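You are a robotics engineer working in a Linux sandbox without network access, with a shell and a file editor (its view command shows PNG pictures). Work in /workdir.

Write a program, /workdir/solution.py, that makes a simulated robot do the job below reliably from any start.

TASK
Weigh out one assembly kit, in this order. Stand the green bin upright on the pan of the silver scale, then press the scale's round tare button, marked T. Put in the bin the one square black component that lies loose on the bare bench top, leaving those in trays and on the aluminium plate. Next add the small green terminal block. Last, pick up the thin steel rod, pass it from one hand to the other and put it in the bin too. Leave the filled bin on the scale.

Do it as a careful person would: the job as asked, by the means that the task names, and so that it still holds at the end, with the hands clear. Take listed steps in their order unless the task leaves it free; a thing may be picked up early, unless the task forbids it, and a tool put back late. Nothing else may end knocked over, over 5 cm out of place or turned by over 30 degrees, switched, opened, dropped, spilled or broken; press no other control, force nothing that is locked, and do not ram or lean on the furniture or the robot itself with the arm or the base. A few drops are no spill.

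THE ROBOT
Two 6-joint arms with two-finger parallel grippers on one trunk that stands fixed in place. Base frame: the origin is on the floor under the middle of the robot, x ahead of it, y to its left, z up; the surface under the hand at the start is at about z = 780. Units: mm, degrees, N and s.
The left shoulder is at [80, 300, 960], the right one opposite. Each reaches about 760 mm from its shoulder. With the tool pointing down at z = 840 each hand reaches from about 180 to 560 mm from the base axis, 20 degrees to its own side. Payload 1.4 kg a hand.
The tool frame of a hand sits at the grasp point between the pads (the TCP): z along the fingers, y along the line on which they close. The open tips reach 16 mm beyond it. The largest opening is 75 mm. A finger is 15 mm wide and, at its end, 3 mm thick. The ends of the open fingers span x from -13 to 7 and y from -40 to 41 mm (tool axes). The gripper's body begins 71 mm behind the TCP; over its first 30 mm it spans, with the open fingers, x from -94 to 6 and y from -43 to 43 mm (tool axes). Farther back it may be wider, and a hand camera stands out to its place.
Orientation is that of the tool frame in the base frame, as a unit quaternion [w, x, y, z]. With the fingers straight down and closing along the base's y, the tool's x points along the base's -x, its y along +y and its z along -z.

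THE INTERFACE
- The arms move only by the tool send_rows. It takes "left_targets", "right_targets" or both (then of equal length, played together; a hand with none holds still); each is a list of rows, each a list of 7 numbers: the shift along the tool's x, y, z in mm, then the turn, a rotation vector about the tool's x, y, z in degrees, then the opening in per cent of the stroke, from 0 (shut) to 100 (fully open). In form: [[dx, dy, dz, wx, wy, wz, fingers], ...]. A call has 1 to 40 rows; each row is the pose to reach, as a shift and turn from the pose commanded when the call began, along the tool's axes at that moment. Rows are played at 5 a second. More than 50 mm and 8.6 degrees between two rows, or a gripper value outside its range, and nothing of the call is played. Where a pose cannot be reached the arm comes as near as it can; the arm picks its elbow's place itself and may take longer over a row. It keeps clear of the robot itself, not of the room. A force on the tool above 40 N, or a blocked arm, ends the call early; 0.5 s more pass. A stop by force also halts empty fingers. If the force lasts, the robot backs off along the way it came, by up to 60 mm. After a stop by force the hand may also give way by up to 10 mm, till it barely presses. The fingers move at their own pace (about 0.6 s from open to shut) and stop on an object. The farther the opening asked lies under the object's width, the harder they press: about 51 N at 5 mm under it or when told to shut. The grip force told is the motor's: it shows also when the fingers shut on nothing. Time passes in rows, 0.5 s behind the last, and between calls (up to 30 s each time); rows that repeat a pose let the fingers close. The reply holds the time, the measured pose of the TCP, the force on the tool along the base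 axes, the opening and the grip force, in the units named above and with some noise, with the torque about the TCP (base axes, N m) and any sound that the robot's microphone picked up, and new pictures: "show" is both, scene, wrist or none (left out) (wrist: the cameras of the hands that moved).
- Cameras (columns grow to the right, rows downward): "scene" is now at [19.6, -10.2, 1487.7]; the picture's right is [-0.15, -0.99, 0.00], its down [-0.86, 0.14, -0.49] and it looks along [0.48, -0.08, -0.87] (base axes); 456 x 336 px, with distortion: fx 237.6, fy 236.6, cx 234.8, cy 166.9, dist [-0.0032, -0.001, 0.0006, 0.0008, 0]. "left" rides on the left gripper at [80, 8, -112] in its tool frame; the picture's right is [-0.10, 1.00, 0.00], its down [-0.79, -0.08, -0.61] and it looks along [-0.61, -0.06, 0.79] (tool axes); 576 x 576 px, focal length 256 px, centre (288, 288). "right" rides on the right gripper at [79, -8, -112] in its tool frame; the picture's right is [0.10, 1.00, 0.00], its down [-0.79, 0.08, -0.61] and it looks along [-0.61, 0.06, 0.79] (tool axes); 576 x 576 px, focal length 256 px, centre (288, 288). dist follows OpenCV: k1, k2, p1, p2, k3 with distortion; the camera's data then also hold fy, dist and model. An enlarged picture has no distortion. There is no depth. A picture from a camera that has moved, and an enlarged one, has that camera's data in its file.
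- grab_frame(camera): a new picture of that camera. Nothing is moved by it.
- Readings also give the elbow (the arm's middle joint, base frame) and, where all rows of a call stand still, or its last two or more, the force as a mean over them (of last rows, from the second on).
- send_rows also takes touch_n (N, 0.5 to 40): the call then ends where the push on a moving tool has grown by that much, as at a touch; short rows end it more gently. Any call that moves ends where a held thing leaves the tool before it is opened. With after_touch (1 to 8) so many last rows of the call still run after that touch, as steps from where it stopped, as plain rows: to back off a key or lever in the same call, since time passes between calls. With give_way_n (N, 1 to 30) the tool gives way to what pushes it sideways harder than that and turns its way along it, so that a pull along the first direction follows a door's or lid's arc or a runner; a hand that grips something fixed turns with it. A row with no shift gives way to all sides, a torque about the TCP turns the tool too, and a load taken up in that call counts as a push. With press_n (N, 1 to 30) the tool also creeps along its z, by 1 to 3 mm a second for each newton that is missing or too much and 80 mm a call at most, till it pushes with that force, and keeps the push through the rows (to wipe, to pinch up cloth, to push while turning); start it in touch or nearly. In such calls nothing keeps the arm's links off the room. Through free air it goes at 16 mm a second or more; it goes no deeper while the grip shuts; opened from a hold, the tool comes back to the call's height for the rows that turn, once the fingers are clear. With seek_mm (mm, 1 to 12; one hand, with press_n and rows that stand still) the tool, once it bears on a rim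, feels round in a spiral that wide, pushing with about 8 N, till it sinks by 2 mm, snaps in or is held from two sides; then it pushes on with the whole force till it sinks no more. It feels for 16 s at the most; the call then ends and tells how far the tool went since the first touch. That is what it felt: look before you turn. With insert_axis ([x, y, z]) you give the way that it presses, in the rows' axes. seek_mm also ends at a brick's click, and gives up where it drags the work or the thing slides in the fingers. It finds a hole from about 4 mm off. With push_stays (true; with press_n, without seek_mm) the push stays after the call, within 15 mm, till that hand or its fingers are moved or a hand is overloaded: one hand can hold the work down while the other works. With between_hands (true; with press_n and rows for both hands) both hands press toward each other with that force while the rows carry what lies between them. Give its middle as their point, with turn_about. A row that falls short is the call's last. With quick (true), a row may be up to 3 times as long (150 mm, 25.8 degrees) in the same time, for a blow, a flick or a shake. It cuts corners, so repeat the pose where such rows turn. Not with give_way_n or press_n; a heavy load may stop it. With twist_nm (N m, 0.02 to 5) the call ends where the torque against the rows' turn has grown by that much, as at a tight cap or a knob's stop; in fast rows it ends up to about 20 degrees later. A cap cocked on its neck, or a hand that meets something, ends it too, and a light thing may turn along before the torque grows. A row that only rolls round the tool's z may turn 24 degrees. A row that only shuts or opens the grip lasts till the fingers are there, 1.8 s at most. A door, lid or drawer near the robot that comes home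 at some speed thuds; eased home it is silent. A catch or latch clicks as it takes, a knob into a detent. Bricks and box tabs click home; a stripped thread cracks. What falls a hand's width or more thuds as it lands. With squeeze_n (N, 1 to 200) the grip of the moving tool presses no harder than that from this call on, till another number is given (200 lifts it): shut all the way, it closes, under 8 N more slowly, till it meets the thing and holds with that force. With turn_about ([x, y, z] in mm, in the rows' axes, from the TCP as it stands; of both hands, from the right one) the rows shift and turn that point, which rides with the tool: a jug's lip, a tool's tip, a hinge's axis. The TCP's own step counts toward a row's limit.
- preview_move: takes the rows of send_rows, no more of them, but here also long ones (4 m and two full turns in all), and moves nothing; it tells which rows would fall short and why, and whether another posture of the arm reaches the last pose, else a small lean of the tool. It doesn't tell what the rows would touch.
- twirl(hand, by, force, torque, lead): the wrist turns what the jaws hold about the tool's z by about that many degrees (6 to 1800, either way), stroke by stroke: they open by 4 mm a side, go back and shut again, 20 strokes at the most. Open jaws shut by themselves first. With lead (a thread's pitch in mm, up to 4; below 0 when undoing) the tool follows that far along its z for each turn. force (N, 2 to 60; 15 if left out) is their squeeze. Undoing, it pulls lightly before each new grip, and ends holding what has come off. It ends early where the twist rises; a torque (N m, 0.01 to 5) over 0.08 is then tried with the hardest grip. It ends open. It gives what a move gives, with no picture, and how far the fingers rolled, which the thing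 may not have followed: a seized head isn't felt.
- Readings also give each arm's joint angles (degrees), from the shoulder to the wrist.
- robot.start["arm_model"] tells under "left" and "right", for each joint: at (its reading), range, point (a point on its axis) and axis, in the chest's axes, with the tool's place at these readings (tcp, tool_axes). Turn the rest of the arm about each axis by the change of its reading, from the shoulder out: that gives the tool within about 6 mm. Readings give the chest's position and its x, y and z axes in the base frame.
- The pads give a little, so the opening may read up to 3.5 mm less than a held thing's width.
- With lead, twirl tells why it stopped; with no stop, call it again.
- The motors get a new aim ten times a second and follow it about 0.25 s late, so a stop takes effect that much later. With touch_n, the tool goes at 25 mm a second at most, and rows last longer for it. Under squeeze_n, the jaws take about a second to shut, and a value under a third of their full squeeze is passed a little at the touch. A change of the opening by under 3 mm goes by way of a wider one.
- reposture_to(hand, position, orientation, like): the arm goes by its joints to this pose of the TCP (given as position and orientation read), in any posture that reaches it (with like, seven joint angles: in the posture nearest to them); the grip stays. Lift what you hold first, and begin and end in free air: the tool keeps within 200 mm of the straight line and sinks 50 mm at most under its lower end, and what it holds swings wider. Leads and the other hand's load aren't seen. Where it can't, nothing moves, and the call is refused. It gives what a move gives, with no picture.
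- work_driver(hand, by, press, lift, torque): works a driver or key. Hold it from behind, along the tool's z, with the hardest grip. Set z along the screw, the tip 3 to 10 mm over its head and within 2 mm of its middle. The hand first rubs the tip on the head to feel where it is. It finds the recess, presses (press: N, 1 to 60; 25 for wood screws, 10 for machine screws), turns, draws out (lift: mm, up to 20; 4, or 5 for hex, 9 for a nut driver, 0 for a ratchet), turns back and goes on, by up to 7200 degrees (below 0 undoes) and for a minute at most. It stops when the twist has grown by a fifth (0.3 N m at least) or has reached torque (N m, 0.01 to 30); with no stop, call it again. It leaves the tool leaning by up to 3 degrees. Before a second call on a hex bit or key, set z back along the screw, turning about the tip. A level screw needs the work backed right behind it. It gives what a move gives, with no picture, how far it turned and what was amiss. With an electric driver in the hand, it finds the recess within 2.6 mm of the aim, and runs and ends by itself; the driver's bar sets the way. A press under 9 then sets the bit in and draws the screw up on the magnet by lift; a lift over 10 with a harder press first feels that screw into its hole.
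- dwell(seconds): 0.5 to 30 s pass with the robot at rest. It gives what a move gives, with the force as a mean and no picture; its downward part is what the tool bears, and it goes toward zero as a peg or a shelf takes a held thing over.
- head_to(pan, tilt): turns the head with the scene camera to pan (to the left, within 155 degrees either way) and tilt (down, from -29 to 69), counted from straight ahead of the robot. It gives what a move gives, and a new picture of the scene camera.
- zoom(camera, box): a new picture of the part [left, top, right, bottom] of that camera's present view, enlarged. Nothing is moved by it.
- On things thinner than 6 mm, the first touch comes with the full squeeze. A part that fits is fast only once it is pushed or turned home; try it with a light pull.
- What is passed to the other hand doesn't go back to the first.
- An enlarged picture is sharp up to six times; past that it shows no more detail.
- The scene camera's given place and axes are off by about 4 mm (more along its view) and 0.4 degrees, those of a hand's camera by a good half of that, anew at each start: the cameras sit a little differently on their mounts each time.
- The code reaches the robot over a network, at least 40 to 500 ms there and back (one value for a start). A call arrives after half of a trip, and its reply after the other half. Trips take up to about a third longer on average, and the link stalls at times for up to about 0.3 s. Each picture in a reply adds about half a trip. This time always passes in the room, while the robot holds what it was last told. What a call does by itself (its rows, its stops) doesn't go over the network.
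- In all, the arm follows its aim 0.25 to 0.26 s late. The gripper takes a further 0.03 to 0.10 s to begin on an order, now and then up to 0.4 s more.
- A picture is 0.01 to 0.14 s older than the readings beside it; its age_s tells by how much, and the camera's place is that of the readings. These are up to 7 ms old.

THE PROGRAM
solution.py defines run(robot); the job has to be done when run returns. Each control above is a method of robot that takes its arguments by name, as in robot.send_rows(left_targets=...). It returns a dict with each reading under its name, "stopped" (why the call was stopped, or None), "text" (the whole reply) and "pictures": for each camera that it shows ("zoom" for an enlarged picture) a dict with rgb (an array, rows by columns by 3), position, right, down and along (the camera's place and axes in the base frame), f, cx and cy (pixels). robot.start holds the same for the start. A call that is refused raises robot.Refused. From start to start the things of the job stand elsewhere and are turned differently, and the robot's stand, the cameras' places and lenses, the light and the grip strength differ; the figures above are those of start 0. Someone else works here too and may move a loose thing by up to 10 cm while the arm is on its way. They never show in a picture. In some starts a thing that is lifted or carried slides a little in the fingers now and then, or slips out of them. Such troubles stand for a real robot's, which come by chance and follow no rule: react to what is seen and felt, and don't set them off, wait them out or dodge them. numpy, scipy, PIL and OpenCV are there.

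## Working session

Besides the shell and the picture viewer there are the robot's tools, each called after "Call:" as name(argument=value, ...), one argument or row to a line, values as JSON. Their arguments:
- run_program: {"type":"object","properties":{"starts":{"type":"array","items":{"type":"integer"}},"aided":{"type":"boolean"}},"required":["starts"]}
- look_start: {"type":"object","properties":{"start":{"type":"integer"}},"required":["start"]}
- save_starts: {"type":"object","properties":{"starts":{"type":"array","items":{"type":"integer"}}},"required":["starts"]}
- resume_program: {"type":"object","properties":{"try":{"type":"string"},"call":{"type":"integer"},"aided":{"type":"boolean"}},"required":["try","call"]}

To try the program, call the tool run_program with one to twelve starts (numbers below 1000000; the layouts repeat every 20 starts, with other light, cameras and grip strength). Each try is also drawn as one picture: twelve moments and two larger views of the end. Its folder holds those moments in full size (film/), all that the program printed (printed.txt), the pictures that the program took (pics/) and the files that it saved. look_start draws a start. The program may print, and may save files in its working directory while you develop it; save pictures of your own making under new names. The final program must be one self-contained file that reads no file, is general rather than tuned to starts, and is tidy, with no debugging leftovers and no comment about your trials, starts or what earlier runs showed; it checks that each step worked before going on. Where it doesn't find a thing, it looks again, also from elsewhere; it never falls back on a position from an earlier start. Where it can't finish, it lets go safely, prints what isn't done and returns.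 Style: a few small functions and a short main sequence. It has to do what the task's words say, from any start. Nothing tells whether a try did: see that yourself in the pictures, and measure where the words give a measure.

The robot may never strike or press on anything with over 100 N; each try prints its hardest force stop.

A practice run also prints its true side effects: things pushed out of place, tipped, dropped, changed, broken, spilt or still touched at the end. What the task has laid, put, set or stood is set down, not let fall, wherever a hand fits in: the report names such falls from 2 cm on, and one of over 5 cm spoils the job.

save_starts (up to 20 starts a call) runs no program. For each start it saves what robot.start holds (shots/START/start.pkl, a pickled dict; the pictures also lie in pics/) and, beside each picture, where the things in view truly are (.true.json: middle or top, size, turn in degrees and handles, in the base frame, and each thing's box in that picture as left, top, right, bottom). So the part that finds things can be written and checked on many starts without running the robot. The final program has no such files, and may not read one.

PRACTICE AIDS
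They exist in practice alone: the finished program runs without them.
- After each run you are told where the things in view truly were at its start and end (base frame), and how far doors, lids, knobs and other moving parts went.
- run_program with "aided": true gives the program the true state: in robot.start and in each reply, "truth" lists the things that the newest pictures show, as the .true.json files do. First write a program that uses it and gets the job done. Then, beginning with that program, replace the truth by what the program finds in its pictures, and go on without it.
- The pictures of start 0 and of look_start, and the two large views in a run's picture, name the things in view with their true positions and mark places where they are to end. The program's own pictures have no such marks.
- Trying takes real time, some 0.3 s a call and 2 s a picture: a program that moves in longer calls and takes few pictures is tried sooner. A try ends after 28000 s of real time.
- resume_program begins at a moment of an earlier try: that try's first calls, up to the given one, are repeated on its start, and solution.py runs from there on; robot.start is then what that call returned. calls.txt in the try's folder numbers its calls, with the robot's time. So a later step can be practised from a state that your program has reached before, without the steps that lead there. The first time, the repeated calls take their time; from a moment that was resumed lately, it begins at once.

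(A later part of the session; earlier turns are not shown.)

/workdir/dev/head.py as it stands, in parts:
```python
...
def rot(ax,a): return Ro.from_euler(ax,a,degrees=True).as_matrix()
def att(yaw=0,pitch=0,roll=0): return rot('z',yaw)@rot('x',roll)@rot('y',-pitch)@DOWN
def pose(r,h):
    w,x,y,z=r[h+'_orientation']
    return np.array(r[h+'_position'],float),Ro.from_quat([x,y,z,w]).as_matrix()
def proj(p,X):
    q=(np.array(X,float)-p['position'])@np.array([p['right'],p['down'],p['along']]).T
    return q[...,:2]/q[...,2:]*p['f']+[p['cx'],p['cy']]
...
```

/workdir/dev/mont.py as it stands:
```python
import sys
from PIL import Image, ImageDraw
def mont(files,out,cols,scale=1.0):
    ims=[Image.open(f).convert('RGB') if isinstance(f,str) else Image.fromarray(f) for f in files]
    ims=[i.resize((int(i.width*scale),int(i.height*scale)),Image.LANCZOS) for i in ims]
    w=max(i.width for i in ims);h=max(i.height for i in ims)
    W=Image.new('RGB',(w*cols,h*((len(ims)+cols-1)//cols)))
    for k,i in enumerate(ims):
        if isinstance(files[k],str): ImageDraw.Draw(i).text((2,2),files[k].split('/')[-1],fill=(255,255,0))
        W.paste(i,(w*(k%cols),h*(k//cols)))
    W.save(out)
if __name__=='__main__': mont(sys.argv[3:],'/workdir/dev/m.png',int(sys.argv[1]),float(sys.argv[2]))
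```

View /workdir/dev/m.png

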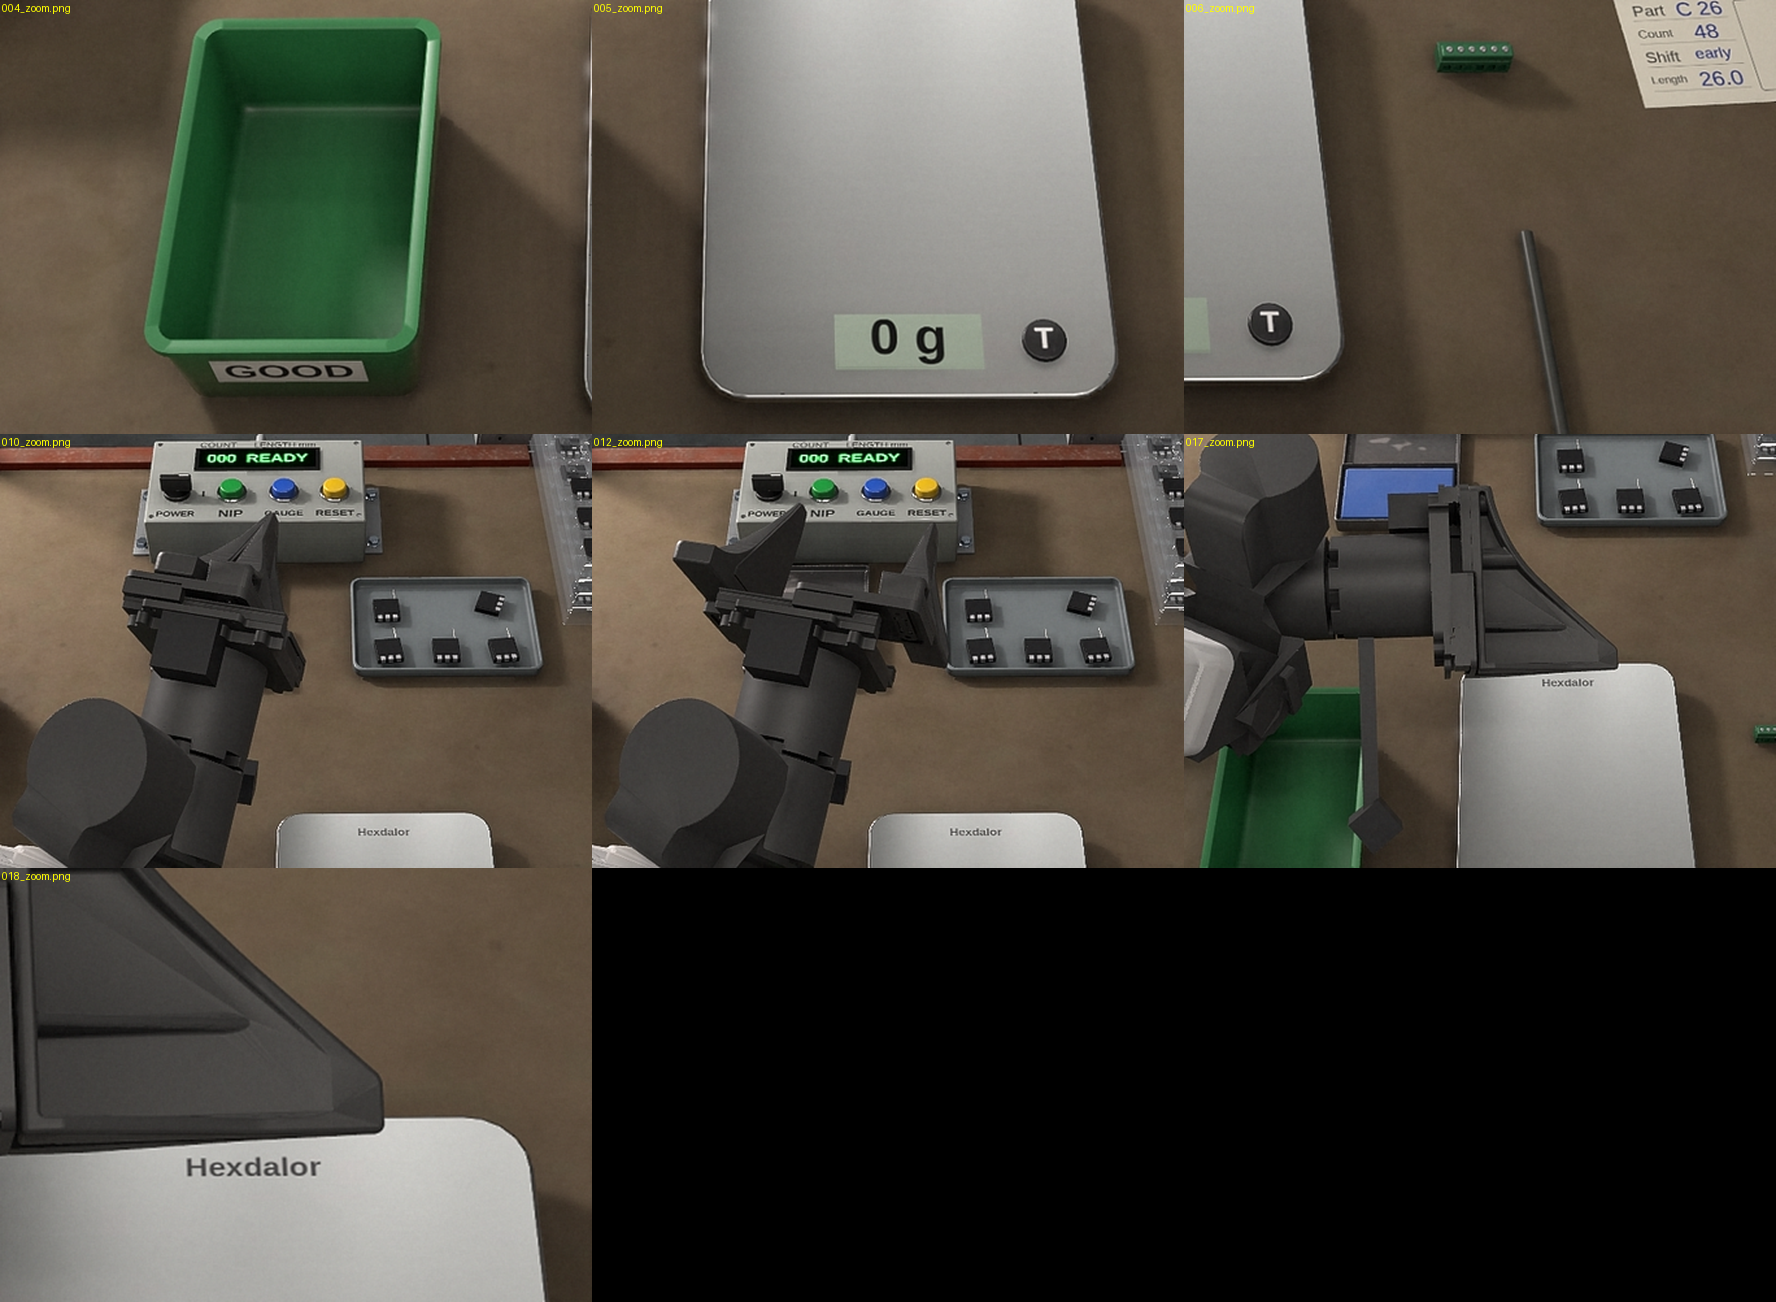

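```bash
cd /workdir; cat > dev/meas.py <<'E'
import sys; sys.path.insert(0,'dev')
from head import *
import cv2
from mont import mont
L=pickle.load(open('runs/004_start0/log.pkl','rb'))
Z=[r for r in L if 'zoom' in r['pictures']]
def rect(p,o,a,b,n=100,s=3,grid=10):
    u,v=np.meshgrid(np.arange(-n*s,n*s)/s,np.arange(-n*s,n*s)/s)
    X=np.array(o)+u[...,None]*np.array(a)+v[...,None]*np.array(b)
    m=(proj(p,X)-0.5).astype(np.float32)
    im=cv2.remap(p['rgb'],m[...,0],m[...,1],cv2.INTER_CUBIC)
    im=(255*(im/255.)**0.7).astype(np.uint8)
    g=im.copy()
    for k in range(0,2*n*s,grid*s):
        c=(255,255,0) if (k-n*s)%(50*s)==0 else (255,255,255)
        g[k]=c; g[:,k]=c
    return cv2.addWeighted(im,.75,g,.25,0)
ims=[rect(Z[0]['pictures']['zoom'],[400,150,840],[0,-1,0],[-1,0,0]),rect(Z[0]['pictures']['zoom'],[400,150,782],[0,-1,0],[-1,0,0]),rect(Z[1]['pictures']['zoom'],[384,-55,798],[0,-1,0],[-1,0,0])]
p,R=pose(Z[5],'left'); ims.append(rect(Z[5]['pictures']['zoom'],p-50*R[:,2],R[:,2],R[:,0]))
p,R=pose(Z[4],'left'); ims.append(rect(Z[4]['pictures']['zoom'],p-50*R[:,2]+7*R[:,0],R[:,1],-R[:,2]))
L=pickle.load(open('runs/003_start0/log.pkl','rb'))
r=[r for r in L if 'right' in r['pictures']][-1]
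p,R=pose(r,'right'); ims.append(rect(r['pictures']['right'],p-50*R[:,2]+7*R[:,0],R[:,1],-R[:,2]))
mont(ims,'dev/m.png',3)
E
python3 dev/meas.py
```

```text
Traceback (most recent call last):
  File "/workdir/dev/meas.py", line 19, in <module>
    p,R=pose(Z[5],'left'); ims.append(rect(Z[5]['pictures']['zoom'],p-50*R[:,2],R[:,2],R[:,0]))
        ~~~~^^^^^^^^^^^^^
  File "/workdir/dev/head.py", line 8, in pose
    w,x,y,z=r[h+'_orientation']
            ~^^^^^^^^^^^^^^^^^^
KeyError: 'left_orientation'
```

View /workdir/dev/m.png

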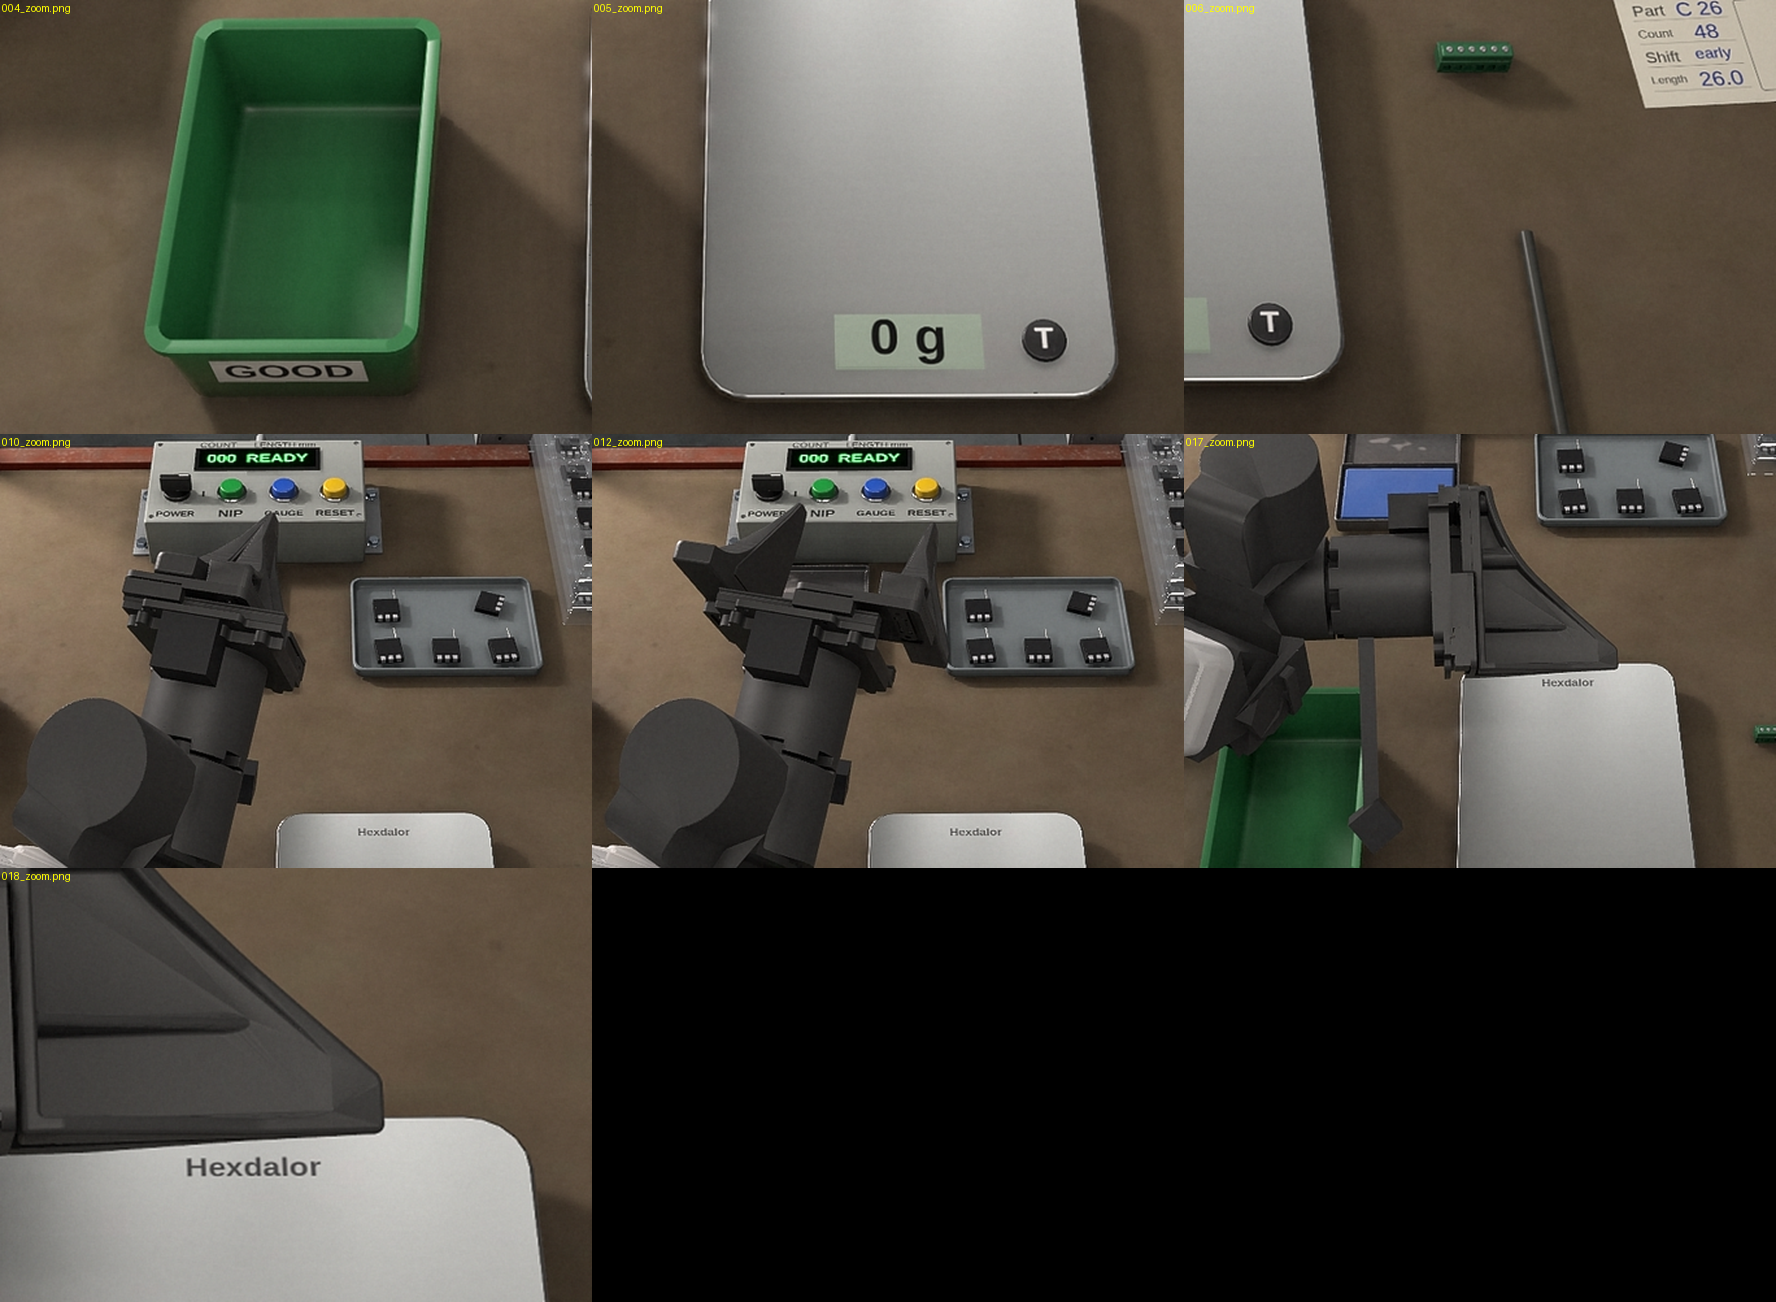

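```bash
cd /workdir; sed -i "s/^Z=\[r for r in L if 'zoom' in r\['pictures'\]\]/for i in range(1,len(L)): L[i]={**L[i-1],**L[i]}\nZ=[r for r in L if 'zoom' in r['pictures']]/" dev/meas.py; python3 dev/meas.py && echo ok
```

```text
ok
```

View /workdir/dev/m.png

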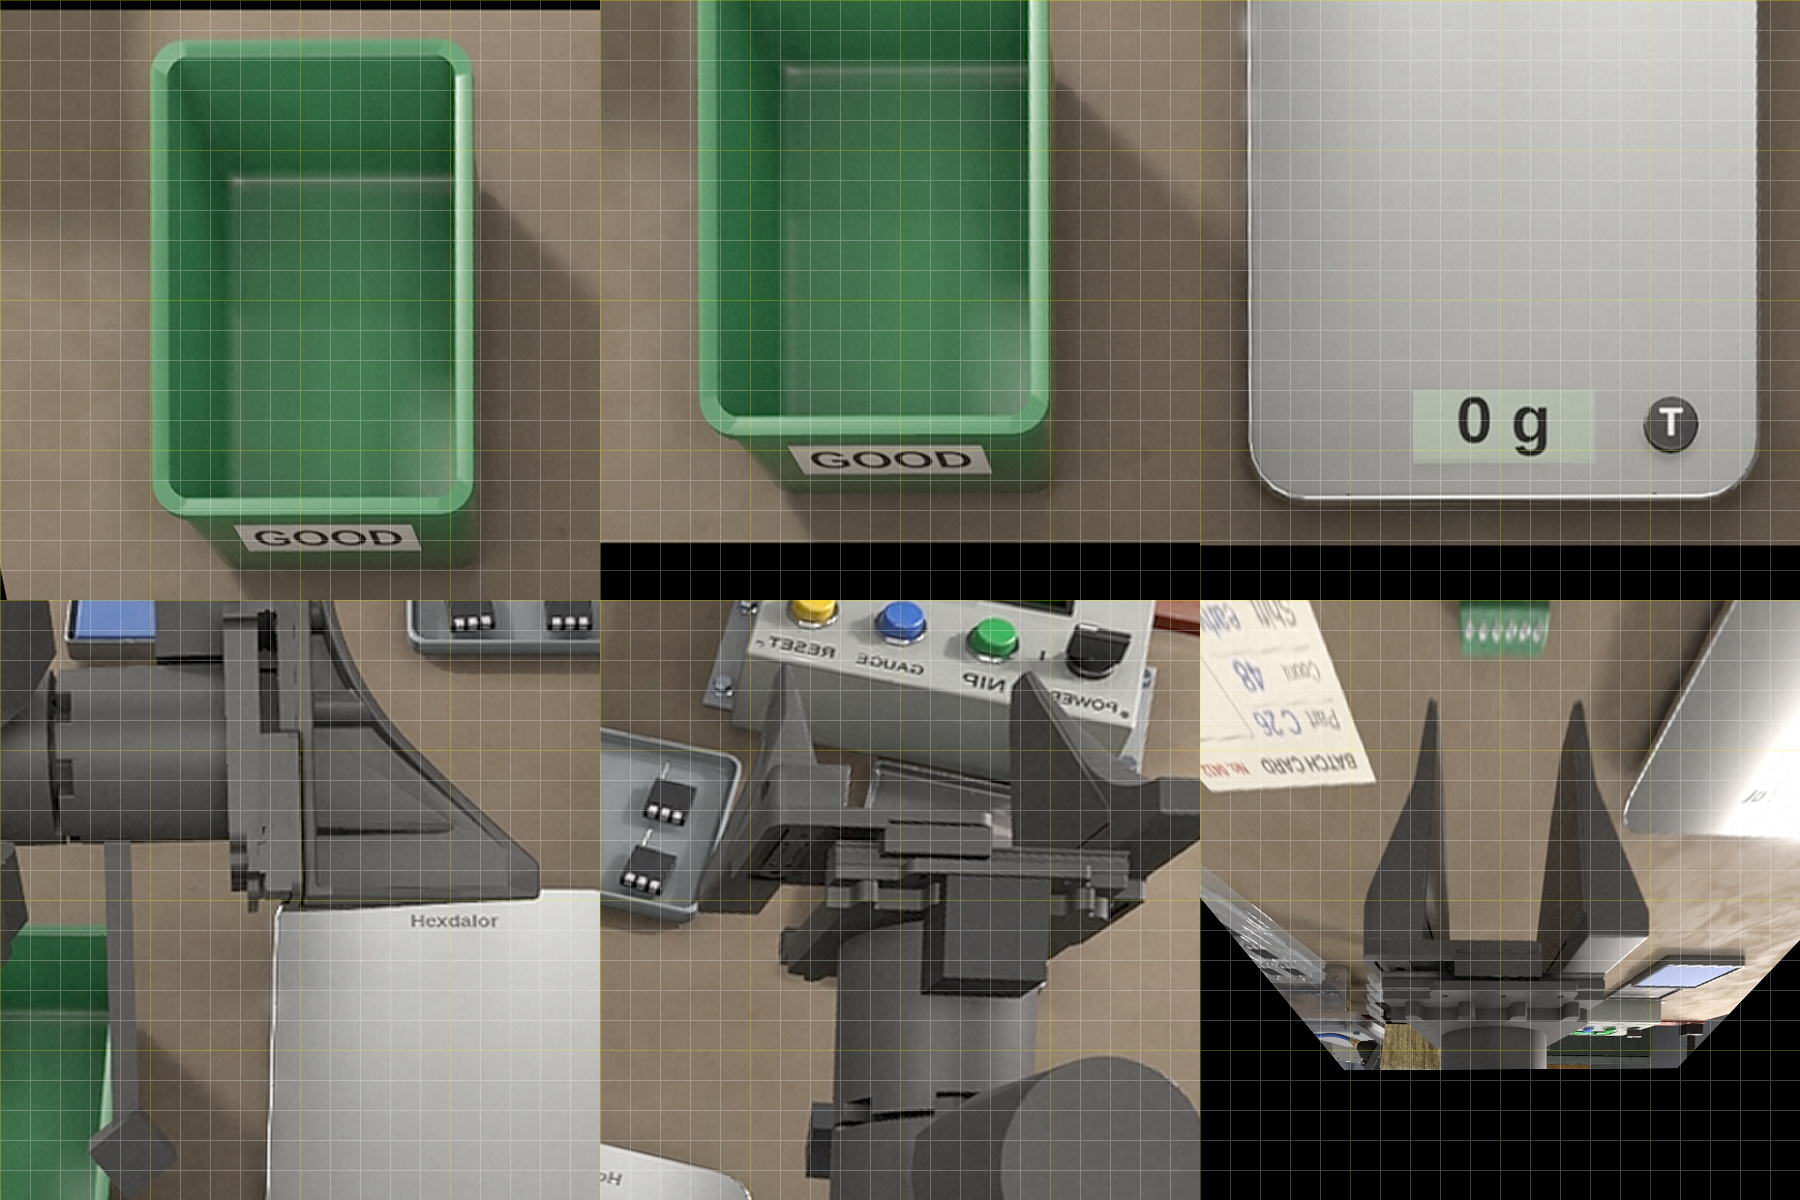

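```bash
cd /workdir; cat > dev/kin.py <<'E'
import sys; sys.path.insert(0,'/workdir/dev')
from head import *
def ik(h,p,R):
    s=1 if h=='left' else -1
    Y=np.array(p,float)-166.2*R[:,2]-44.2*R[:,0]-[60,300*s,960]
    az=np.arctan2(Y[1],Y[0]); Q=Ro.from_euler('z',-az).as_matrix()@R
    z=Q[:,2]; pit=np.arctan2(z[0],-z[2]); side=np.arcsin(z[1])
    r=np.hypot(*Y[:2])-20-74*np.sin(pit); hh=Y[2]+74*np.cos(pit)
    d=np.hypot(r,hh); a,b=264,252.2
    j2=90-np.degrees(np.arctan2(hh,r)+np.arccos(np.clip((a*a+d*d-b*b)/(2*a*d),-1,1)))
    j4=13.7+np.degrees(np.arccos(np.clip((d*d-a*a-b*b)/(2*a*b),-1,1)))
    j5=180-np.degrees(pit)-j2-j4
    x0=np.array([-np.cos(pit),0,-np.sin(pit)])
    j7=np.degrees(np.arctan2(np.cross(x0,Q[:,0])@-z,x0@Q[:,0]))
    return np.array([-s*np.degrees(az),j2,j4,j5,90+s*np.degrees(side),s*j7]),d
def fingers(gap):
    P=[]
    for z in np.arange(16,-72,-3.):
        back=np.interp(-z,[-16,35,45,55],[-7,-57,-72,-95]); t=np.interp(-z,[-16,5,32,55],[3,6,15,25])
        for x in (7,back):
            for s in(-1,1): P.append([x,s*(gap/2+t),z])
    return np.array(P)
def clear(p,R,gap):
    X=fingers(gap)@R.T+p
    return np.max([X[:,2]-60,np.minimum(72-abs(X[:,0]),47-abs(X[:,1]))],0).min()
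if __name__=='__main__':
    for r in pickle.load(open('runs/004_start0/log.pkl','rb'))[::3]:
        if 'left_position' in r:
            for h in('left','right'): print(ik(h,*pose(r,h)),r[h+'_joint angles'])
    for pan in([538,-50],[488,-100],[538,-100],[538,100],[388,-100]):
        print(pan)
        for yaw in(-22,-28,28):
          for off in(0,15,30):
            o=[]
            for pitch in(0,10,20,25,30,35,40):
                R=att(yaw,pitch); tip=rot('z',yaw)@[-off,0,3+7*np.sin(np.radians(pitch))]; p=tip-16*R[:,2]
                o.append('%d:%3d/%3d c%3d'%(pitch,ik('left',p+[*pan,798],R)[1],ik('left',p+[*pan,798+75],R)[1],clear(p,R,14)))
            print(' ',yaw,off,*o,sep='  ')
E
python3 dev/kin.py
```

```text
(array([-29. ,  -0.6, 100.7,  80.1,  89.9, -28.8]), np.float64(374.53354651395375)) [-29.0, -0.6, 0.0, 100.8, 80.0, 89.9, -28.8]
(array([25.4,  6.5, 85.9, 87.4, 90.4, 25.2]), np.float64(417.2484671444241)) [25.3, 6.5, 0.0, 85.9, 87.4, 90.3, 25.1]
(array([ 37.4,  23.1, 126.8, -87.3, 108.7,  -7.8]), np.float64(284.80011826943655)) [37.5, 23.1, 0.0, 126.8, -87.4, 108.8, -7.8]
(array([-29.3,  -1.5, 101.1,  80.6,  90.5, -29. ]), np.float64(373.169310755293)) [-29.3, -1.5, 0.0, 101.1, 80.7, 90.5, -29.0]
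(array([ 25.9,  23.2, 120.4, -50.1,  27.8,  57.8]), np.float64(308.37952124940205)) [25.9, 23.2, 0.0, 120.5, -50.1, 27.8, 57.7]
(array([-29.2,  -1.4, 101. ,  80.7,  90.5, -29. ]), np.float64(373.6639727706136)) [-29.2, -1.5, 0.0, 101.1, 80.7, 90.5, -29.0]
[538, -50]
   -22  0  0:623/639 c  0  10:580/598 c  7  20:537/555 c  7  25:515/534 c  5  30:493/512 c  2  35:472/490 c  1  40:451/469 c -1
   -22  15  0:608/624 c  3  10:566/584 c  7  20:522/542 c  4  25:501/520 c  2  30:479/498 c  0  35:458/477 c -2  40:437/455 c -4
   -22  30  0:594/610 c  6  10:552/570 c  4  20:508/528 c  0  25:486/506 c -1  30:465/485 c -2  35:444/463 c -5  40:423/442 c -8
   -28  0  0:623/639 c -3  10:580/598 c  4  20:536/554 c  6  25:513/532 c  4  30:491/510 c  2  35:469/488 c  0  40:448/466 c -3
   -28  15  0:609/625 c  0  10:565/584 c  6  20:521/540 c  2  25:499/518 c  0  30:477/496 c -2  35:455/474 c -4  40:434/452 c -6
   -28  30  0:594/611 c  3  10:551/570 c  2  20:507/526 c -2  25:484/504 c -4  30:462/482 c -6  35:440/460 c -8  40:419/438 c-11
   28  0  0:600/617 c -3  10:581/598 c  4  20:562/580 c  6  25:553/571 c  4  30:545/563 c  2  35:537/554 c  0  40:529/546 c -3
   28  15  0:593/610 c  0  10:574/592 c  6  20:557/575 c  2  25:548/567 c  0  30:540/559 c -2  35:533/551 c -4  40:526/543 c -6
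   28  30  0:586/603 c  3  10:568/587 c  2  20:552/571 c -2  25:544/563 c -4  30:537/555 c -6  35:530/548 c -8  40:523/541 c-11
[488, -100]
   -22  0  0:614/631 c  0  10:574/592 c  7  20:532/551 c  7  25:511/530 c  5  30:490/509 c  2  35:469/488 c  1  40:449/467 c -1
   -22  15  0:601/617 c  3  10:560/578 c  7  20:518/538 c  4  25:497/517 c  2  30:477/496 c  0  35:456/475 c -2  40:436/455 c -4
   -22  30  0:587/604 c  6  10:546/565 c  4  20:505/525 c  0  25:484/504 c -1  30:463/483 c -2  35:443/463 c -5  40:423/442 c -8
   -28  0  0:616/632 c -3  10:574/592 c  4  20:530/549 c  6  25:508/528 c  4  30:487/506 c  2  35:466/484 c  0  40:445/463 c -3
   -28  15  0:601/618 c  0  10:559/578 c  6  20:516/536 c  2  25:494/514 c  0  30:473/492 c -2  35:452/471 c -4  40:431/449 c -6
   -28  30  0:587/604 c  3  10:545/564 c  2  20:502/522 c -2  25:480/501 c -4  30:459/479 c -6  35:438/458 c -8  40:417/436 c-11
   28  0  0:589/606 c -3  10:574/592 c  4  20:561/579 c  6  25:555/573 c  4  30:549/567 c  2  35:544/561 c  0  40:539/556 c -3
   28  15  0:584/601 c  0  10:570/588 c  6  20:557/576 c  2  25:552/570 c  0  30:547/565 c -2  35:542/560 c -4  40:538/555 c -6
   28  30  0:578/595 c  3  10:565/584 c  2  20:554/573 c -2  25:549/568 c -4  30:545/563 c -6  35:541/559 c -8  40:538/555 c-11
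[538, -100]
   -22  0  0:652/668 c  0  10:610/627 c  7  20:568/586 c  7  25:546/564 c  5  30:525/543 c  2  35:504/522 c  1  40:484/500 c -1
   -22  15  0:638/654 c  3  10:596/614 c  7  20:554/572 c  4  25:532/551 c  2  30:511/530 c  0  35:490/508 c -2  40:470/487 c -4
   -22  30  0:624/640 c  6  10:582/600 c  4  20:540/559 c  0  25:519/538 c -1  30:498/516 c -2  35:477/495 c -5  40:456/474 c -8
   -28  0  0:653/669 c -3  10:610/627 c  4  20:566/584 c  6  25:544/562 c  4  30:523/540 c  2  35:501/518 c  0  40:480/497 c -3
   -28  15  0:639/654 c  0  10:596/613 c  6  20:552/570 c  2  25:530/548 c  0  30:508/526 c -2  35:487/505 c -4  40:466/483 c -6
   -28  30  0:624/640 c  3  10:582/599 c  2  20:538/556 c -2  25:516/535 c -4  30:494/513 c -6  35:472/491 c -8  40:451/469 c-11
   28  0  0:628/644 c -3  10:611/628 c  4  20:595/612 c  6  25:588/605 c  4  30:581/598 c  2  35:574/591 c  0  40:568/584 c -3
   28  15  0:622/638 c  0  10:606/623 c  6  20:591/608 c  2  25:584/601 c  0  30:577/594 c -2  35:571/588 c -4  40:566/582 c -6
   28  30  0:616/632 c  3  10:601/618 c  2  20:587/604 c -2  25:580/598 c -4  30:574/592 c -6  35:569/586 c -8  40:564/580 c-11
[538, 100]
   -22  0  0:550/569 c  0  10:507/527 c  7  20:462/484 c  7  25:440/462 c  5  30:417/439 c  2  35:395/417 c  1  40:373/394 c -1
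   -22  15  0:536/554 c  3  10:492/513 c  7  20:448/470 c  4  25:425/448 c  2  30:403/425 c  0  35:380/403 c -2  40:359/381 c -4
   -22  30  0:521/540 c  6  10:478/499 c  4  20:433/456 c  0  25:411/434 c -1  30:388/412 c -2  35:366/389 c -5  40:344/367 c -8
   -28  0  0:550/568 c -3  10:507/527 c  4  20:463/484 c  6  25:440/462 c  4  30:418/440 c  2  35:396/417 c  0  40:374/395 c -3
   -28  15  0:536/554 c  0  10:492/513 c  6  20:448/470 c  2  25:426/448 c  0  30:403/426 c -2  35:381/404 c -4  40:359/381 c -6
   -28  30  0:521/540 c  3  10:478/499 c  2  20:433/456 c -2  25:411/434 c -4  30:389/412 c -6  35:367/390 c -8  40:345/368 c-11
   28  0  0:536/554 c -3  10:507/528 c  4  20:480/501 c  6  25:466/488 c  4  30:453/474 c  2  35:440/461 c  0  40:428/448 c -3
   28  15  0:526/545 c  0  10:498/519 c  6  20:471/493 c  2  25:458/480 c  0  30:446/467 c -2  35:433/455 c -4  40:421/442 c -6
   28  30  0:516/535 c  3  10:489/510 c  2  20:463/486 c -2  25:451/473 c -4  30:439/461 c -6  35:427/449 c -8  40:415/436 c-11
[388, -100]
   -22  0  0:545/563 c  0  10:506/527 c  7  20:467/489 c  7  25:448/470 c  5  30:428/450 c  2  35:409/431 c  1  40:390/411 c -1
   -22  15  0:532/550 c  3  10:494/514 c  7  20:455/477 c  4  25:435/458 c  2  30:416/439 c  0  35:397/419 c -2  40:379/400 c -4
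   -22  30  0:518/538 c  6  10:481/502 c  4  20:442/465 c  0  25:423/446 c -1  30:404/427 c -2  35:385/408 c -5  40:367/389 c -8
   -28  0  0:547/565 c -3  10:506/527 c  4  20:465/487 c  6  25:444/466 c  4  30:424/446 c  2  35:404/425 c  0  40:384/405 c -3
   -28  15  0:533/551 c  0  10:493/514 c  6  20:452/474 c  2  25:431/454 c  0  30:411/433 c -2  35:391/413 c -4  40:371/393 c -6
   -28  30  0:519/538 c  3  10:479/501 c  2  20:439/462 c -2  25:418/442 c -4  30:398/421 c -6  35:378/401 c -8  40:358/381 c-11
   28  0  0:516/536 c -3  10:507/527 c  4  20:500/520 c  6  25:497/517 c  4  30:495/515 c  2  35:493/513 c  0  40:493/511 c -3
   28  15  0:513/532 c  0  10:504/525 c  6  20:498/519 c  2  25:496/517 c  0  30:495/515 c -2  35:494/514 c -4  40:494/513 c -6
   28  30  0:509/529 c  3  10:502/523 c  2  20:497/518 c -2  25:496/517 c -4  30:495/515 c -6  35:495/515 c -8  40:496/514 c-11
```

```bash
cd /workdir; cat > dev/plate.py <<'E'
import sys; sys.path.insert(0,'dev')
from head import *
import cv2
from mont import mont
def rect(p,z):
    x,y=np.meshgrid(np.arange(1000,-200,-2.),np.arange(800,-800,-2.),indexing='ij')
    m=(proj(p,np.dstack([x,y,x*0+z]))-0.5).astype(np.float32)
    im=cv2.remap(p['rgb'],m[...,0],m[...,1],cv2.INTER_CUBIC)
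    im=(255*(im/255.)**0.7).astype(np.uint8); g=im.copy()
    g[::50]=255; g[:,::50]=255; g[500]=(255,255,0); g[:,400]=(255,255,0)
    for yy in(300,-300): cv2.circle(g,(400-yy//2,470),20,(255,0,0),2)
    return cv2.addWeighted(im,.7,g,.3,0)
d=pickle.load(open('shots/5/start.pkl','rb'))['pictures']['scene']
L=pickle.load(open('runs/003_start0/log.pkl','rb'))
mont([rect(d,893),rect(L[2]['pictures']['scene'],780)],'dev/m.png',2)
E
python3 dev/plate.py && echo ok
```

```text
ok
```

View /workdir/dev/m.png

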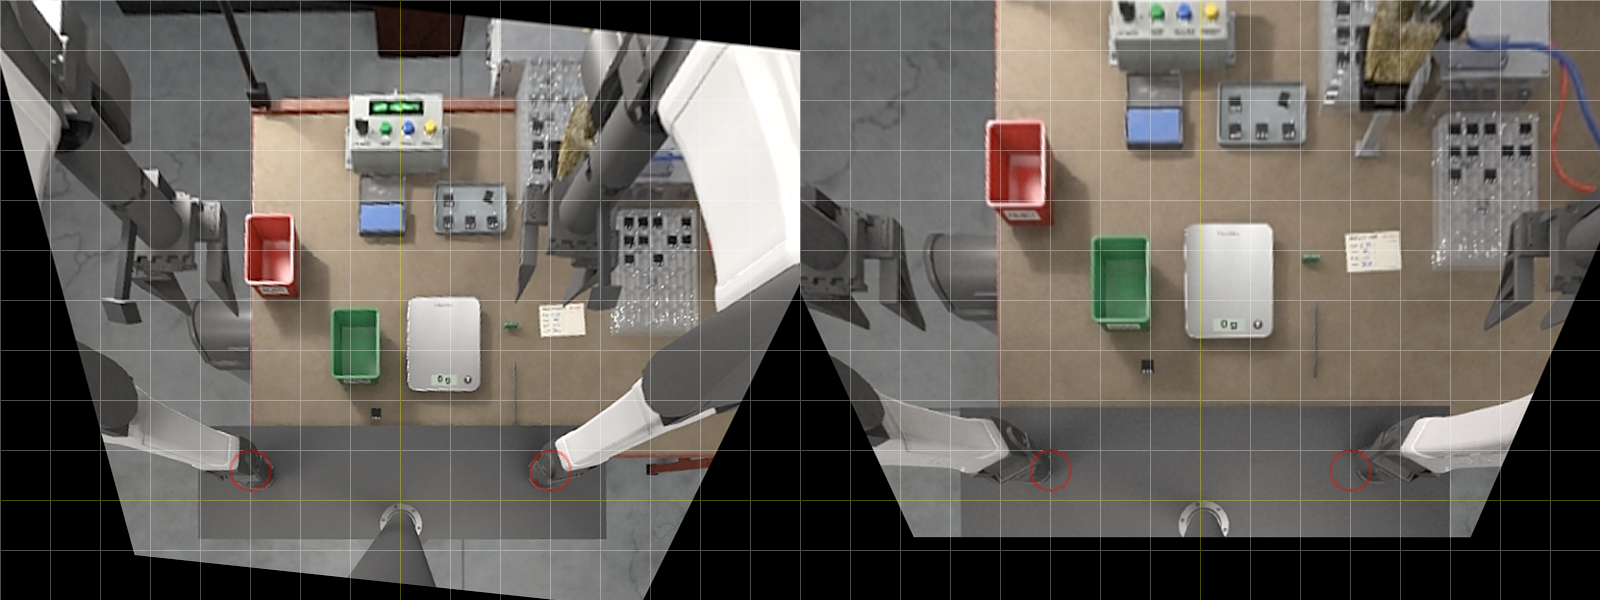

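```bash
cd /workdir; cat > dev/motion.py <<'E'
import cv2
import numpy as np
from scipy.optimize import least_squares
from scipy.spatial.transform import Rotation

UP = np.array([0.0, 0.0, 1.0])
BENCH = 780.0
TIP = 16.0
STROKE = 75.0


def turn(axis, degrees):
    return Rotation.from_euler(axis, degrees, degrees=True).as_matrix()


def attitude(yaw=0.0, pitch=0.0, roll=0.0):
    return turn("z", yaw) @ turn("x", roll) @ turn("y", 180 - pitch)


def rotvec(matrix):
    return Rotation.from_matrix(matrix).as_rotvec(degrees=True)


class Arm:
    def __init__(self, robot, name):
        self.robot, self.name = robot, name
        self.side = 1 if name == "left" else -1
        self.shoulder = np.array([60.0, 300.0 * self.side, 960.0])
        self.opening = STROKE
        self.read(robot.start)
        self.aim, self.aim_axes = self.tip, self.axes

    def read(self, reply):
        self.axes = Rotation.from_quat(np.roll(reply[self.name + "_orientation"], -1)).as_matrix()
        self.tip = reply[self.name + "_position"] + TIP * self.axes[:, 2]
        self.gap = reply[self.name + "_finger_gap"]
        self.force = np.array(reply[self.name + "_force"])

    def stretch(self, tip, axes):
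        wrist = tip - (166.2 + TIP) * axes[:, 2] - 44.2 * axes[:, 0] - self.shoulder
        out = np.hypot(*wrist[:2])
        pitch = np.arctan2(axes[:2, 2] @ wrist[:2] / out, -axes[2, 2])
        return np.hypot(out - 20 - 74 * np.sin(pitch), wrist[2] + 74 * np.cos(pitch))

    def move(self, tip=None, axes=None, opening=None, step=25.0, hold=0):
        tip = self.aim if tip is None else np.array(tip, float)
        axes = self.aim_axes if axes is None else axes
        self.opening = self.opening if opening is None else opening
        shift, spin = self.aim_axes.T @ (tip - self.aim), rotvec(self.aim_axes.T @ axes)
        count = int(np.clip(np.ceil(max(np.linalg.norm(shift) / step, np.linalg.norm(spin) / 6)), 1, 40 - hold))
        rows = []
        for part in np.arange(1, count + 1) / count:
            swing = TIP * (UP - Rotation.from_rotvec(part * spin, degrees=True).apply(UP))
            rows.append([*(part * shift + swing), *(part * spin), 100 * self.opening / STROKE])
        reply = self.robot.send_rows(**{self.name + "_targets": np.round(rows + rows[-1:] * hold, 3).tolist()})
        self.read(reply)
        self.aim, self.aim_axes = tip, axes
        LOG(self.name[0], reply["time_s"], "aim", tip, "err", self.tip - tip, rotvec(self.axes @ axes.T), "F", self.force, "gap", self.gap, reply["text"].split("head pan")[1].split("\n")[1:] or "", reply.get("sound", ""))  #DBG
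        if reply["stopped"] or np.linalg.norm(self.tip - tip) > 35 or np.linalg.norm(rotvec(self.axes.T @ axes)) > 6:
            self.aim, self.aim_axes = self.tip, self.axes
            return False
        return True

    def settle(self, tip, axes=None, opening=None, step=25.0):
        self.move(tip, axes, opening, step)
        for _ in range(4):
            miss = tip - self.tip
            if np.linalg.norm(miss) < 1.3:
                break
            self.move(self.aim + miss)

    def lower(self, tip, beyond=0.0):
        lags = []
        for _ in range(30):
            left = self.tip[2] - (tip[2] - beyond)
            if left < 1:
                return False
            drop = min(left, np.clip((self.tip[2] - tip[2] - 6) * 0.6, 3, 25))
            before = self.tip[2]
            self.move(self.aim + [*np.clip(0.7 * (tip - self.tip)[:2], -3, 3), -drop], step=10)
            lags.append(self.tip[2] - self.aim[2])
            if lags[-1] - min(lags[-4:]) > 4 and before - self.tip[2] < 0.4 * drop:
                return True
        return False

    def grip(self, opening):
        self.move(opening=opening, hold=3)
E
cat > dev/dbg.py <<'E'
import pickle
np.set_printoptions(precision=1, suppress=True, linewidth=250)
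_LINES, _SHOTS, _TRUTH = [], [], {}
def LOG(*a): _LINES.append(" ".join(str(round(x, 2) if isinstance(x, float) else x) for x in a))
class Spy:
    def __init__(self, robot):
        self._r, self.start, self.Refused, self.tag, self.n, self.last = robot, robot.start, robot.Refused, "", 0, dict(robot.start)
        self._note(robot.start)
    def _note(self, r):
        for t in r.get("truth") or []:
            if t["name"] == "finished component" and t["centre"][1] < -280: continue
            old = _TRUTH.get(t["name"])
            if old and "centre" in t and "bristle" not in t["name"] and "raw" not in t["name"] and np.abs(np.subtract(t["centre"], old["centre"])).max() > 1.5:
                LOG("   TRUE", t["name"], t["centre"], t.get("yaw"), t.get("tilt"))
            _TRUTH[t["name"]] = t
    def __getattr__(self, name):
        def call(**kw):
            r = getattr(self._r, name)(**kw)
            self.n += 1
            self._note(r)
            self.last.update({k: v for k, v in r.items() if k not in ("pictures", "truth", "text")})
            for c, p in r.get("pictures", {}).items():
                LOG("   PIC", len(_SHOTS), "call", self.n, self.tag, kw.get("camera", c))
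                _SHOTS.append(dict(tag=self.tag, call=self.n, cam=kw.get("camera", c), kind=name, pic={**p, "rgb": cv2.imencode(".png", p["rgb"])[1]}, truth=dict(_TRUTH), last={k: v for k, v in self.last.items() if k not in ("pictures", "truth", "text", "arm_model")}))
            return r
        return call
_run = run
def run(robot):
    try: _run(Spy(robot))
    finally:
        open("log.txt", "w").write("\n".join(_LINES) + "\n")
        pickle.dump(_SHOTS, open("shots.pkl", "wb"))
E
cat > dev/aided.py <<'E'

def proj(p, X):
    q = (np.array(X, float) - p['position']) @ np.array([p['right'], p['down'], p['along']]).T
    return q[..., :2] / q[..., 2:] * p['f'] + [p['cx'], p['cy']]

def run(robot):
    L, R = Arm(robot, "left"), Arm(robot, "right")
    def park(a):
        if a.tip[2] < 890: a.move([*a.aim[:2], 900])
        a.move([270, 430 * a.side, 980], attitude(0, 10))
    park(L); park(R)
    robot.tag = "overview"
    sc = robot.head_to(pan=0, tilt=58)['pictures']['scene']
    def zoom(X, z, tag):
        robot.tag = tag
        u, v = proj(sc, X); w, h = 456 / z / 2, 336 / z / 2
        return robot.zoom(camera='scene', box=[u - w, v - h, u + w, v + h])
    def snap(a, tag):
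        robot.tag = tag
        return robot.grab_frame(camera=a.name)
    def T(n):
        t = _TRUTH[n]; return np.array(t.get("centre", t.get("top")), float), (t.get("yaw", -90) + 180) % 180 - 90
    def pitch_for(a, tips, yaw, lo=0):
        return next((p for p in range(lo, 45, 2) if all(a.stretch(t, attitude(yaw, p)) < 503 for t in tips)), 45)
    zoom([400, 180, 780], 2.5, "tileL"); zoom([400, -180, 780], 2.5, "tileR")
    pan, _ = T("parts scale pan"); zoom(pan - [20, 0, 0], 4, "scale")
    b, yaw = T("good bin"); zoom(b, 4, "bin")
    p = pitch_for(L, [pan + [0, 49, 65]], 0, 20); LOG("pitch", p)
    for k in range(3):
        b, yaw = T("good bin"); g = b + turn("z", yaw) @ [0, 49, 0]
        L.settle(g + 55 * UP, attitude(yaw, p), 45); snap(L, "bin")
        if np.allclose(T("good bin")[0], b): break
    L.lower(g); snap(L, "bin_low"); L.grip(0); snap(L, "bin_grip")
    L.move(L.aim + 45 * UP, step=12); snap(L, "bin_lift")
    g = pan + [0, 49, 30]
    L.settle(g + 22 * UP, attitude(0, p), step=20); snap(L, "bin_over"); zoom(pan, 4, "bin_over")
    LOG("touch", L.lower(g, 12), L.tip - g); L.move(L.aim + 5 * UP); L.grip(40)
    L.move(L.aim - 60 * L.aim_axes[:, 2]); park(L)
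    zoom(pan - [20, 0, -20], 4, "bin_on"); btn = T("parts scale tare button")[0] + 2 * UP
    A = attitude(0, 42)
    R.settle(btn + 25 * UP - [10, 0, 0], A, 0); snap(R, "button")
    R.settle(btn + 12 * UP + [5, 0, 0], A, 0); snap(R, "button")
    LOG("touch", R.lower(btn + [5, 0, 4], 14), R.tip - btn); snap(R, "button_low"); LOG(_TRUTH["parts scale tare button"]["now"])
    R.move(R.aim - 5 * UP); snap(R, "button_low"); LOG(_TRUTH["parts scale tare button"]["now"])
    R.move(btn + [-20, 0, 60]); park(R); zoom(pan - [20, 0, -20], 4, "tared")
    def pick(a, name, off, opening):
        zoom(T(name)[0], 5, name)
        for k in range(3):
            c, yaw = T(name); g = c + turn("z", yaw) @ [off, 0, 0]; g[2] = BENCH
            p = pitch_for(a, [g + 60 * UP], yaw, 0); LOG("pitch", p)
            a.move(g + 100 * UP, attitude(yaw, p + 4), opening)
            a.settle(g + 30 * UP, attitude(yaw, p), opening); snap(a, name)
            if np.allclose(T(name)[0], c): break
        LOG("touch", a.lower(g, 12), a.tip - g); a.move(a.aim + 5 * UP); snap(a, name + "_low")
        a.grip(0); a.move(a.aim + 45 * UP, step=12); snap(a, name + "_lift")
        return p
    def put(a, name, spot, yaw):
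        b, byaw = T("good bin"); g = b + turn("z", byaw) @ [*spot, -22]
        p = pitch_for(a, [g + 72 * UP], yaw + byaw, 20); LOG("pitch", p)
        a.move([*a.aim[:2], 885], attitude(yaw + byaw, p))
        a.settle(g + 72 * UP, attitude(yaw + byaw, p), step=20); snap(a, name + "_over"); zoom(b, 4, name + "_over")
        LOG("touch", a.lower(g), a.tip - g); snap(a, name + "_in")
        a.grip(a.gap + 9); a.move(a.aim + 80 * UP - turn("z", yaw + byaw) @ [10, 0, 0]); park(a); zoom(pan - [20, 0, -20], 4, name + "_done")
    pick(L, "finished component", 0, 50); put(L, "finished component", (-15, -14), -20)
    pick(R, "terminal block", 0, 58); put(R, "terminal block", (25, 6), 10)
    p = pick(R, "steel rod", 40, 35)
    C = np.array([max(pan[0] - 128, 320), pan[1] - 180, 828]); 
    R.settle(C + [40, 0, 0] + 3 * attitude(0, 0, 50)[:, 2], attitude(0, p, 50), step=15); snap(R, "offer")
    pl = pitch_for(L, [pan + 80 * UP], -28, 20)
    A = attitude(0, pl, -35); down = attitude(0, 0, -35)[:, 2]
    L.move(C - 110 * down, A, 45)
    L.settle(C - 30 * down + 20 * A[:, 1], A, 45); snap(L, "pass")
    L.settle(C - 30 * down - 20 * A[:, 1], A, 45); snap(L, "pass")
    L.settle(C - 20 * down, A, 45); snap(L, "pass")
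    L.settle(C + 8 * down, A, 45, step=10); snap(L, "pass_in"); snap(R, "pass_in"); zoom(C, 3, "pass_in")
    L.grip(0); snap(L, "pass_grip"); R.grip(30); R.move(R.aim - 60 * R.aim_axes[:, 2], step=12); snap(L, "pass_done"); park(R)
    L.move(L.aim + 60 * UP)
    put(L, "steel rod", (0, 0), -28)
E
cat dev/motion.py dev/aided.py dev/dbg.py > solution.py
```

```text
(no output)
```

Call:
run_program(
  starts=[7],
  aided=true,
)

```text
start 7: the program ran to its end; ended at 208 s after 205 calls; force stops 0; side effects: none; picture: runs/005_start7/film.png
truly, at the start (base frame, mm): good bin middle [500.0, 150.0, 810.0], turned -90.0 degrees; parts scale pan top [538.0, -50.0, 798.0], turned -90.0 degrees; parts scale tare button middle [434.0, -105.0, 799.0], slid to -0.0 (shut 0.0, open 2.0); finished component middle [360.0, 110.0, 783.0], turned -90.0 degrees; terminal block middle [570.0, -210.0, 787.0], turned -90.0 degrees; steel rod middle [410.0, -220.0, 783.0], turned -90.0 degrees; parts scale middle [520.0, -50.0, 789.0], turned -90.0 degrees; batch card middle [585.0, -335.0, 780.0], turned -87.0 degrees
truly, at the end (base frame, mm): good bin middle [573.0, -18.0, 828.0], turned -92.0 degrees; parts scale pan top [538.0, -50.0, 798.0], turned -90.0 degrees; parts scale tare button middle [434.0, -105.0, 799.0], slid to -0.0 (shut 0.0, open 2.0); finished component middle [554.0, -25.0, 805.0], turned -113.0 degrees; terminal block middle [598.0, -18.0, 809.0], turned -79.0 degrees; steel rod middle [554.0, -44.0, 861.0], turned -110.0 degrees; batch card middle [585.0, -335.0, 780.0], turned -87.0 degrees
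truly, parts that move: parts scale tare button slides from 0 (shut) to 2 (open) mm: -0 at the start, -0 to 2 on the way, -0 at the end; first left bristle tuft turns from 0 (shut) to 50 (open) degrees: 0 at the start, 0 to 0 on the way, 0 at the end; first near bristle tuft turns from 0 (shut) to 50 (open) degrees: 0 at the start, 0 to 0 on the way, 0 at the end; first near bristle tips slides from 0 (shut) to 28 (open) mm: -0 at the start, -0 to -0 on the way, -0 at the end; first left bristle tips slides from 0 (shut) to 28 (open) mm: -0 at the start, -0 to -0 on the way, -0 at the end; second near bristle tuft turns from 0 (shut) to 50 (open) degrees: -0 at the start, -0 to -0 on the way, -0 at the end; second near bristle tips slides from 0 (shut) to 28 (open) mm: -0 at the start, -0 to -0 on the way, -0 at the end
```

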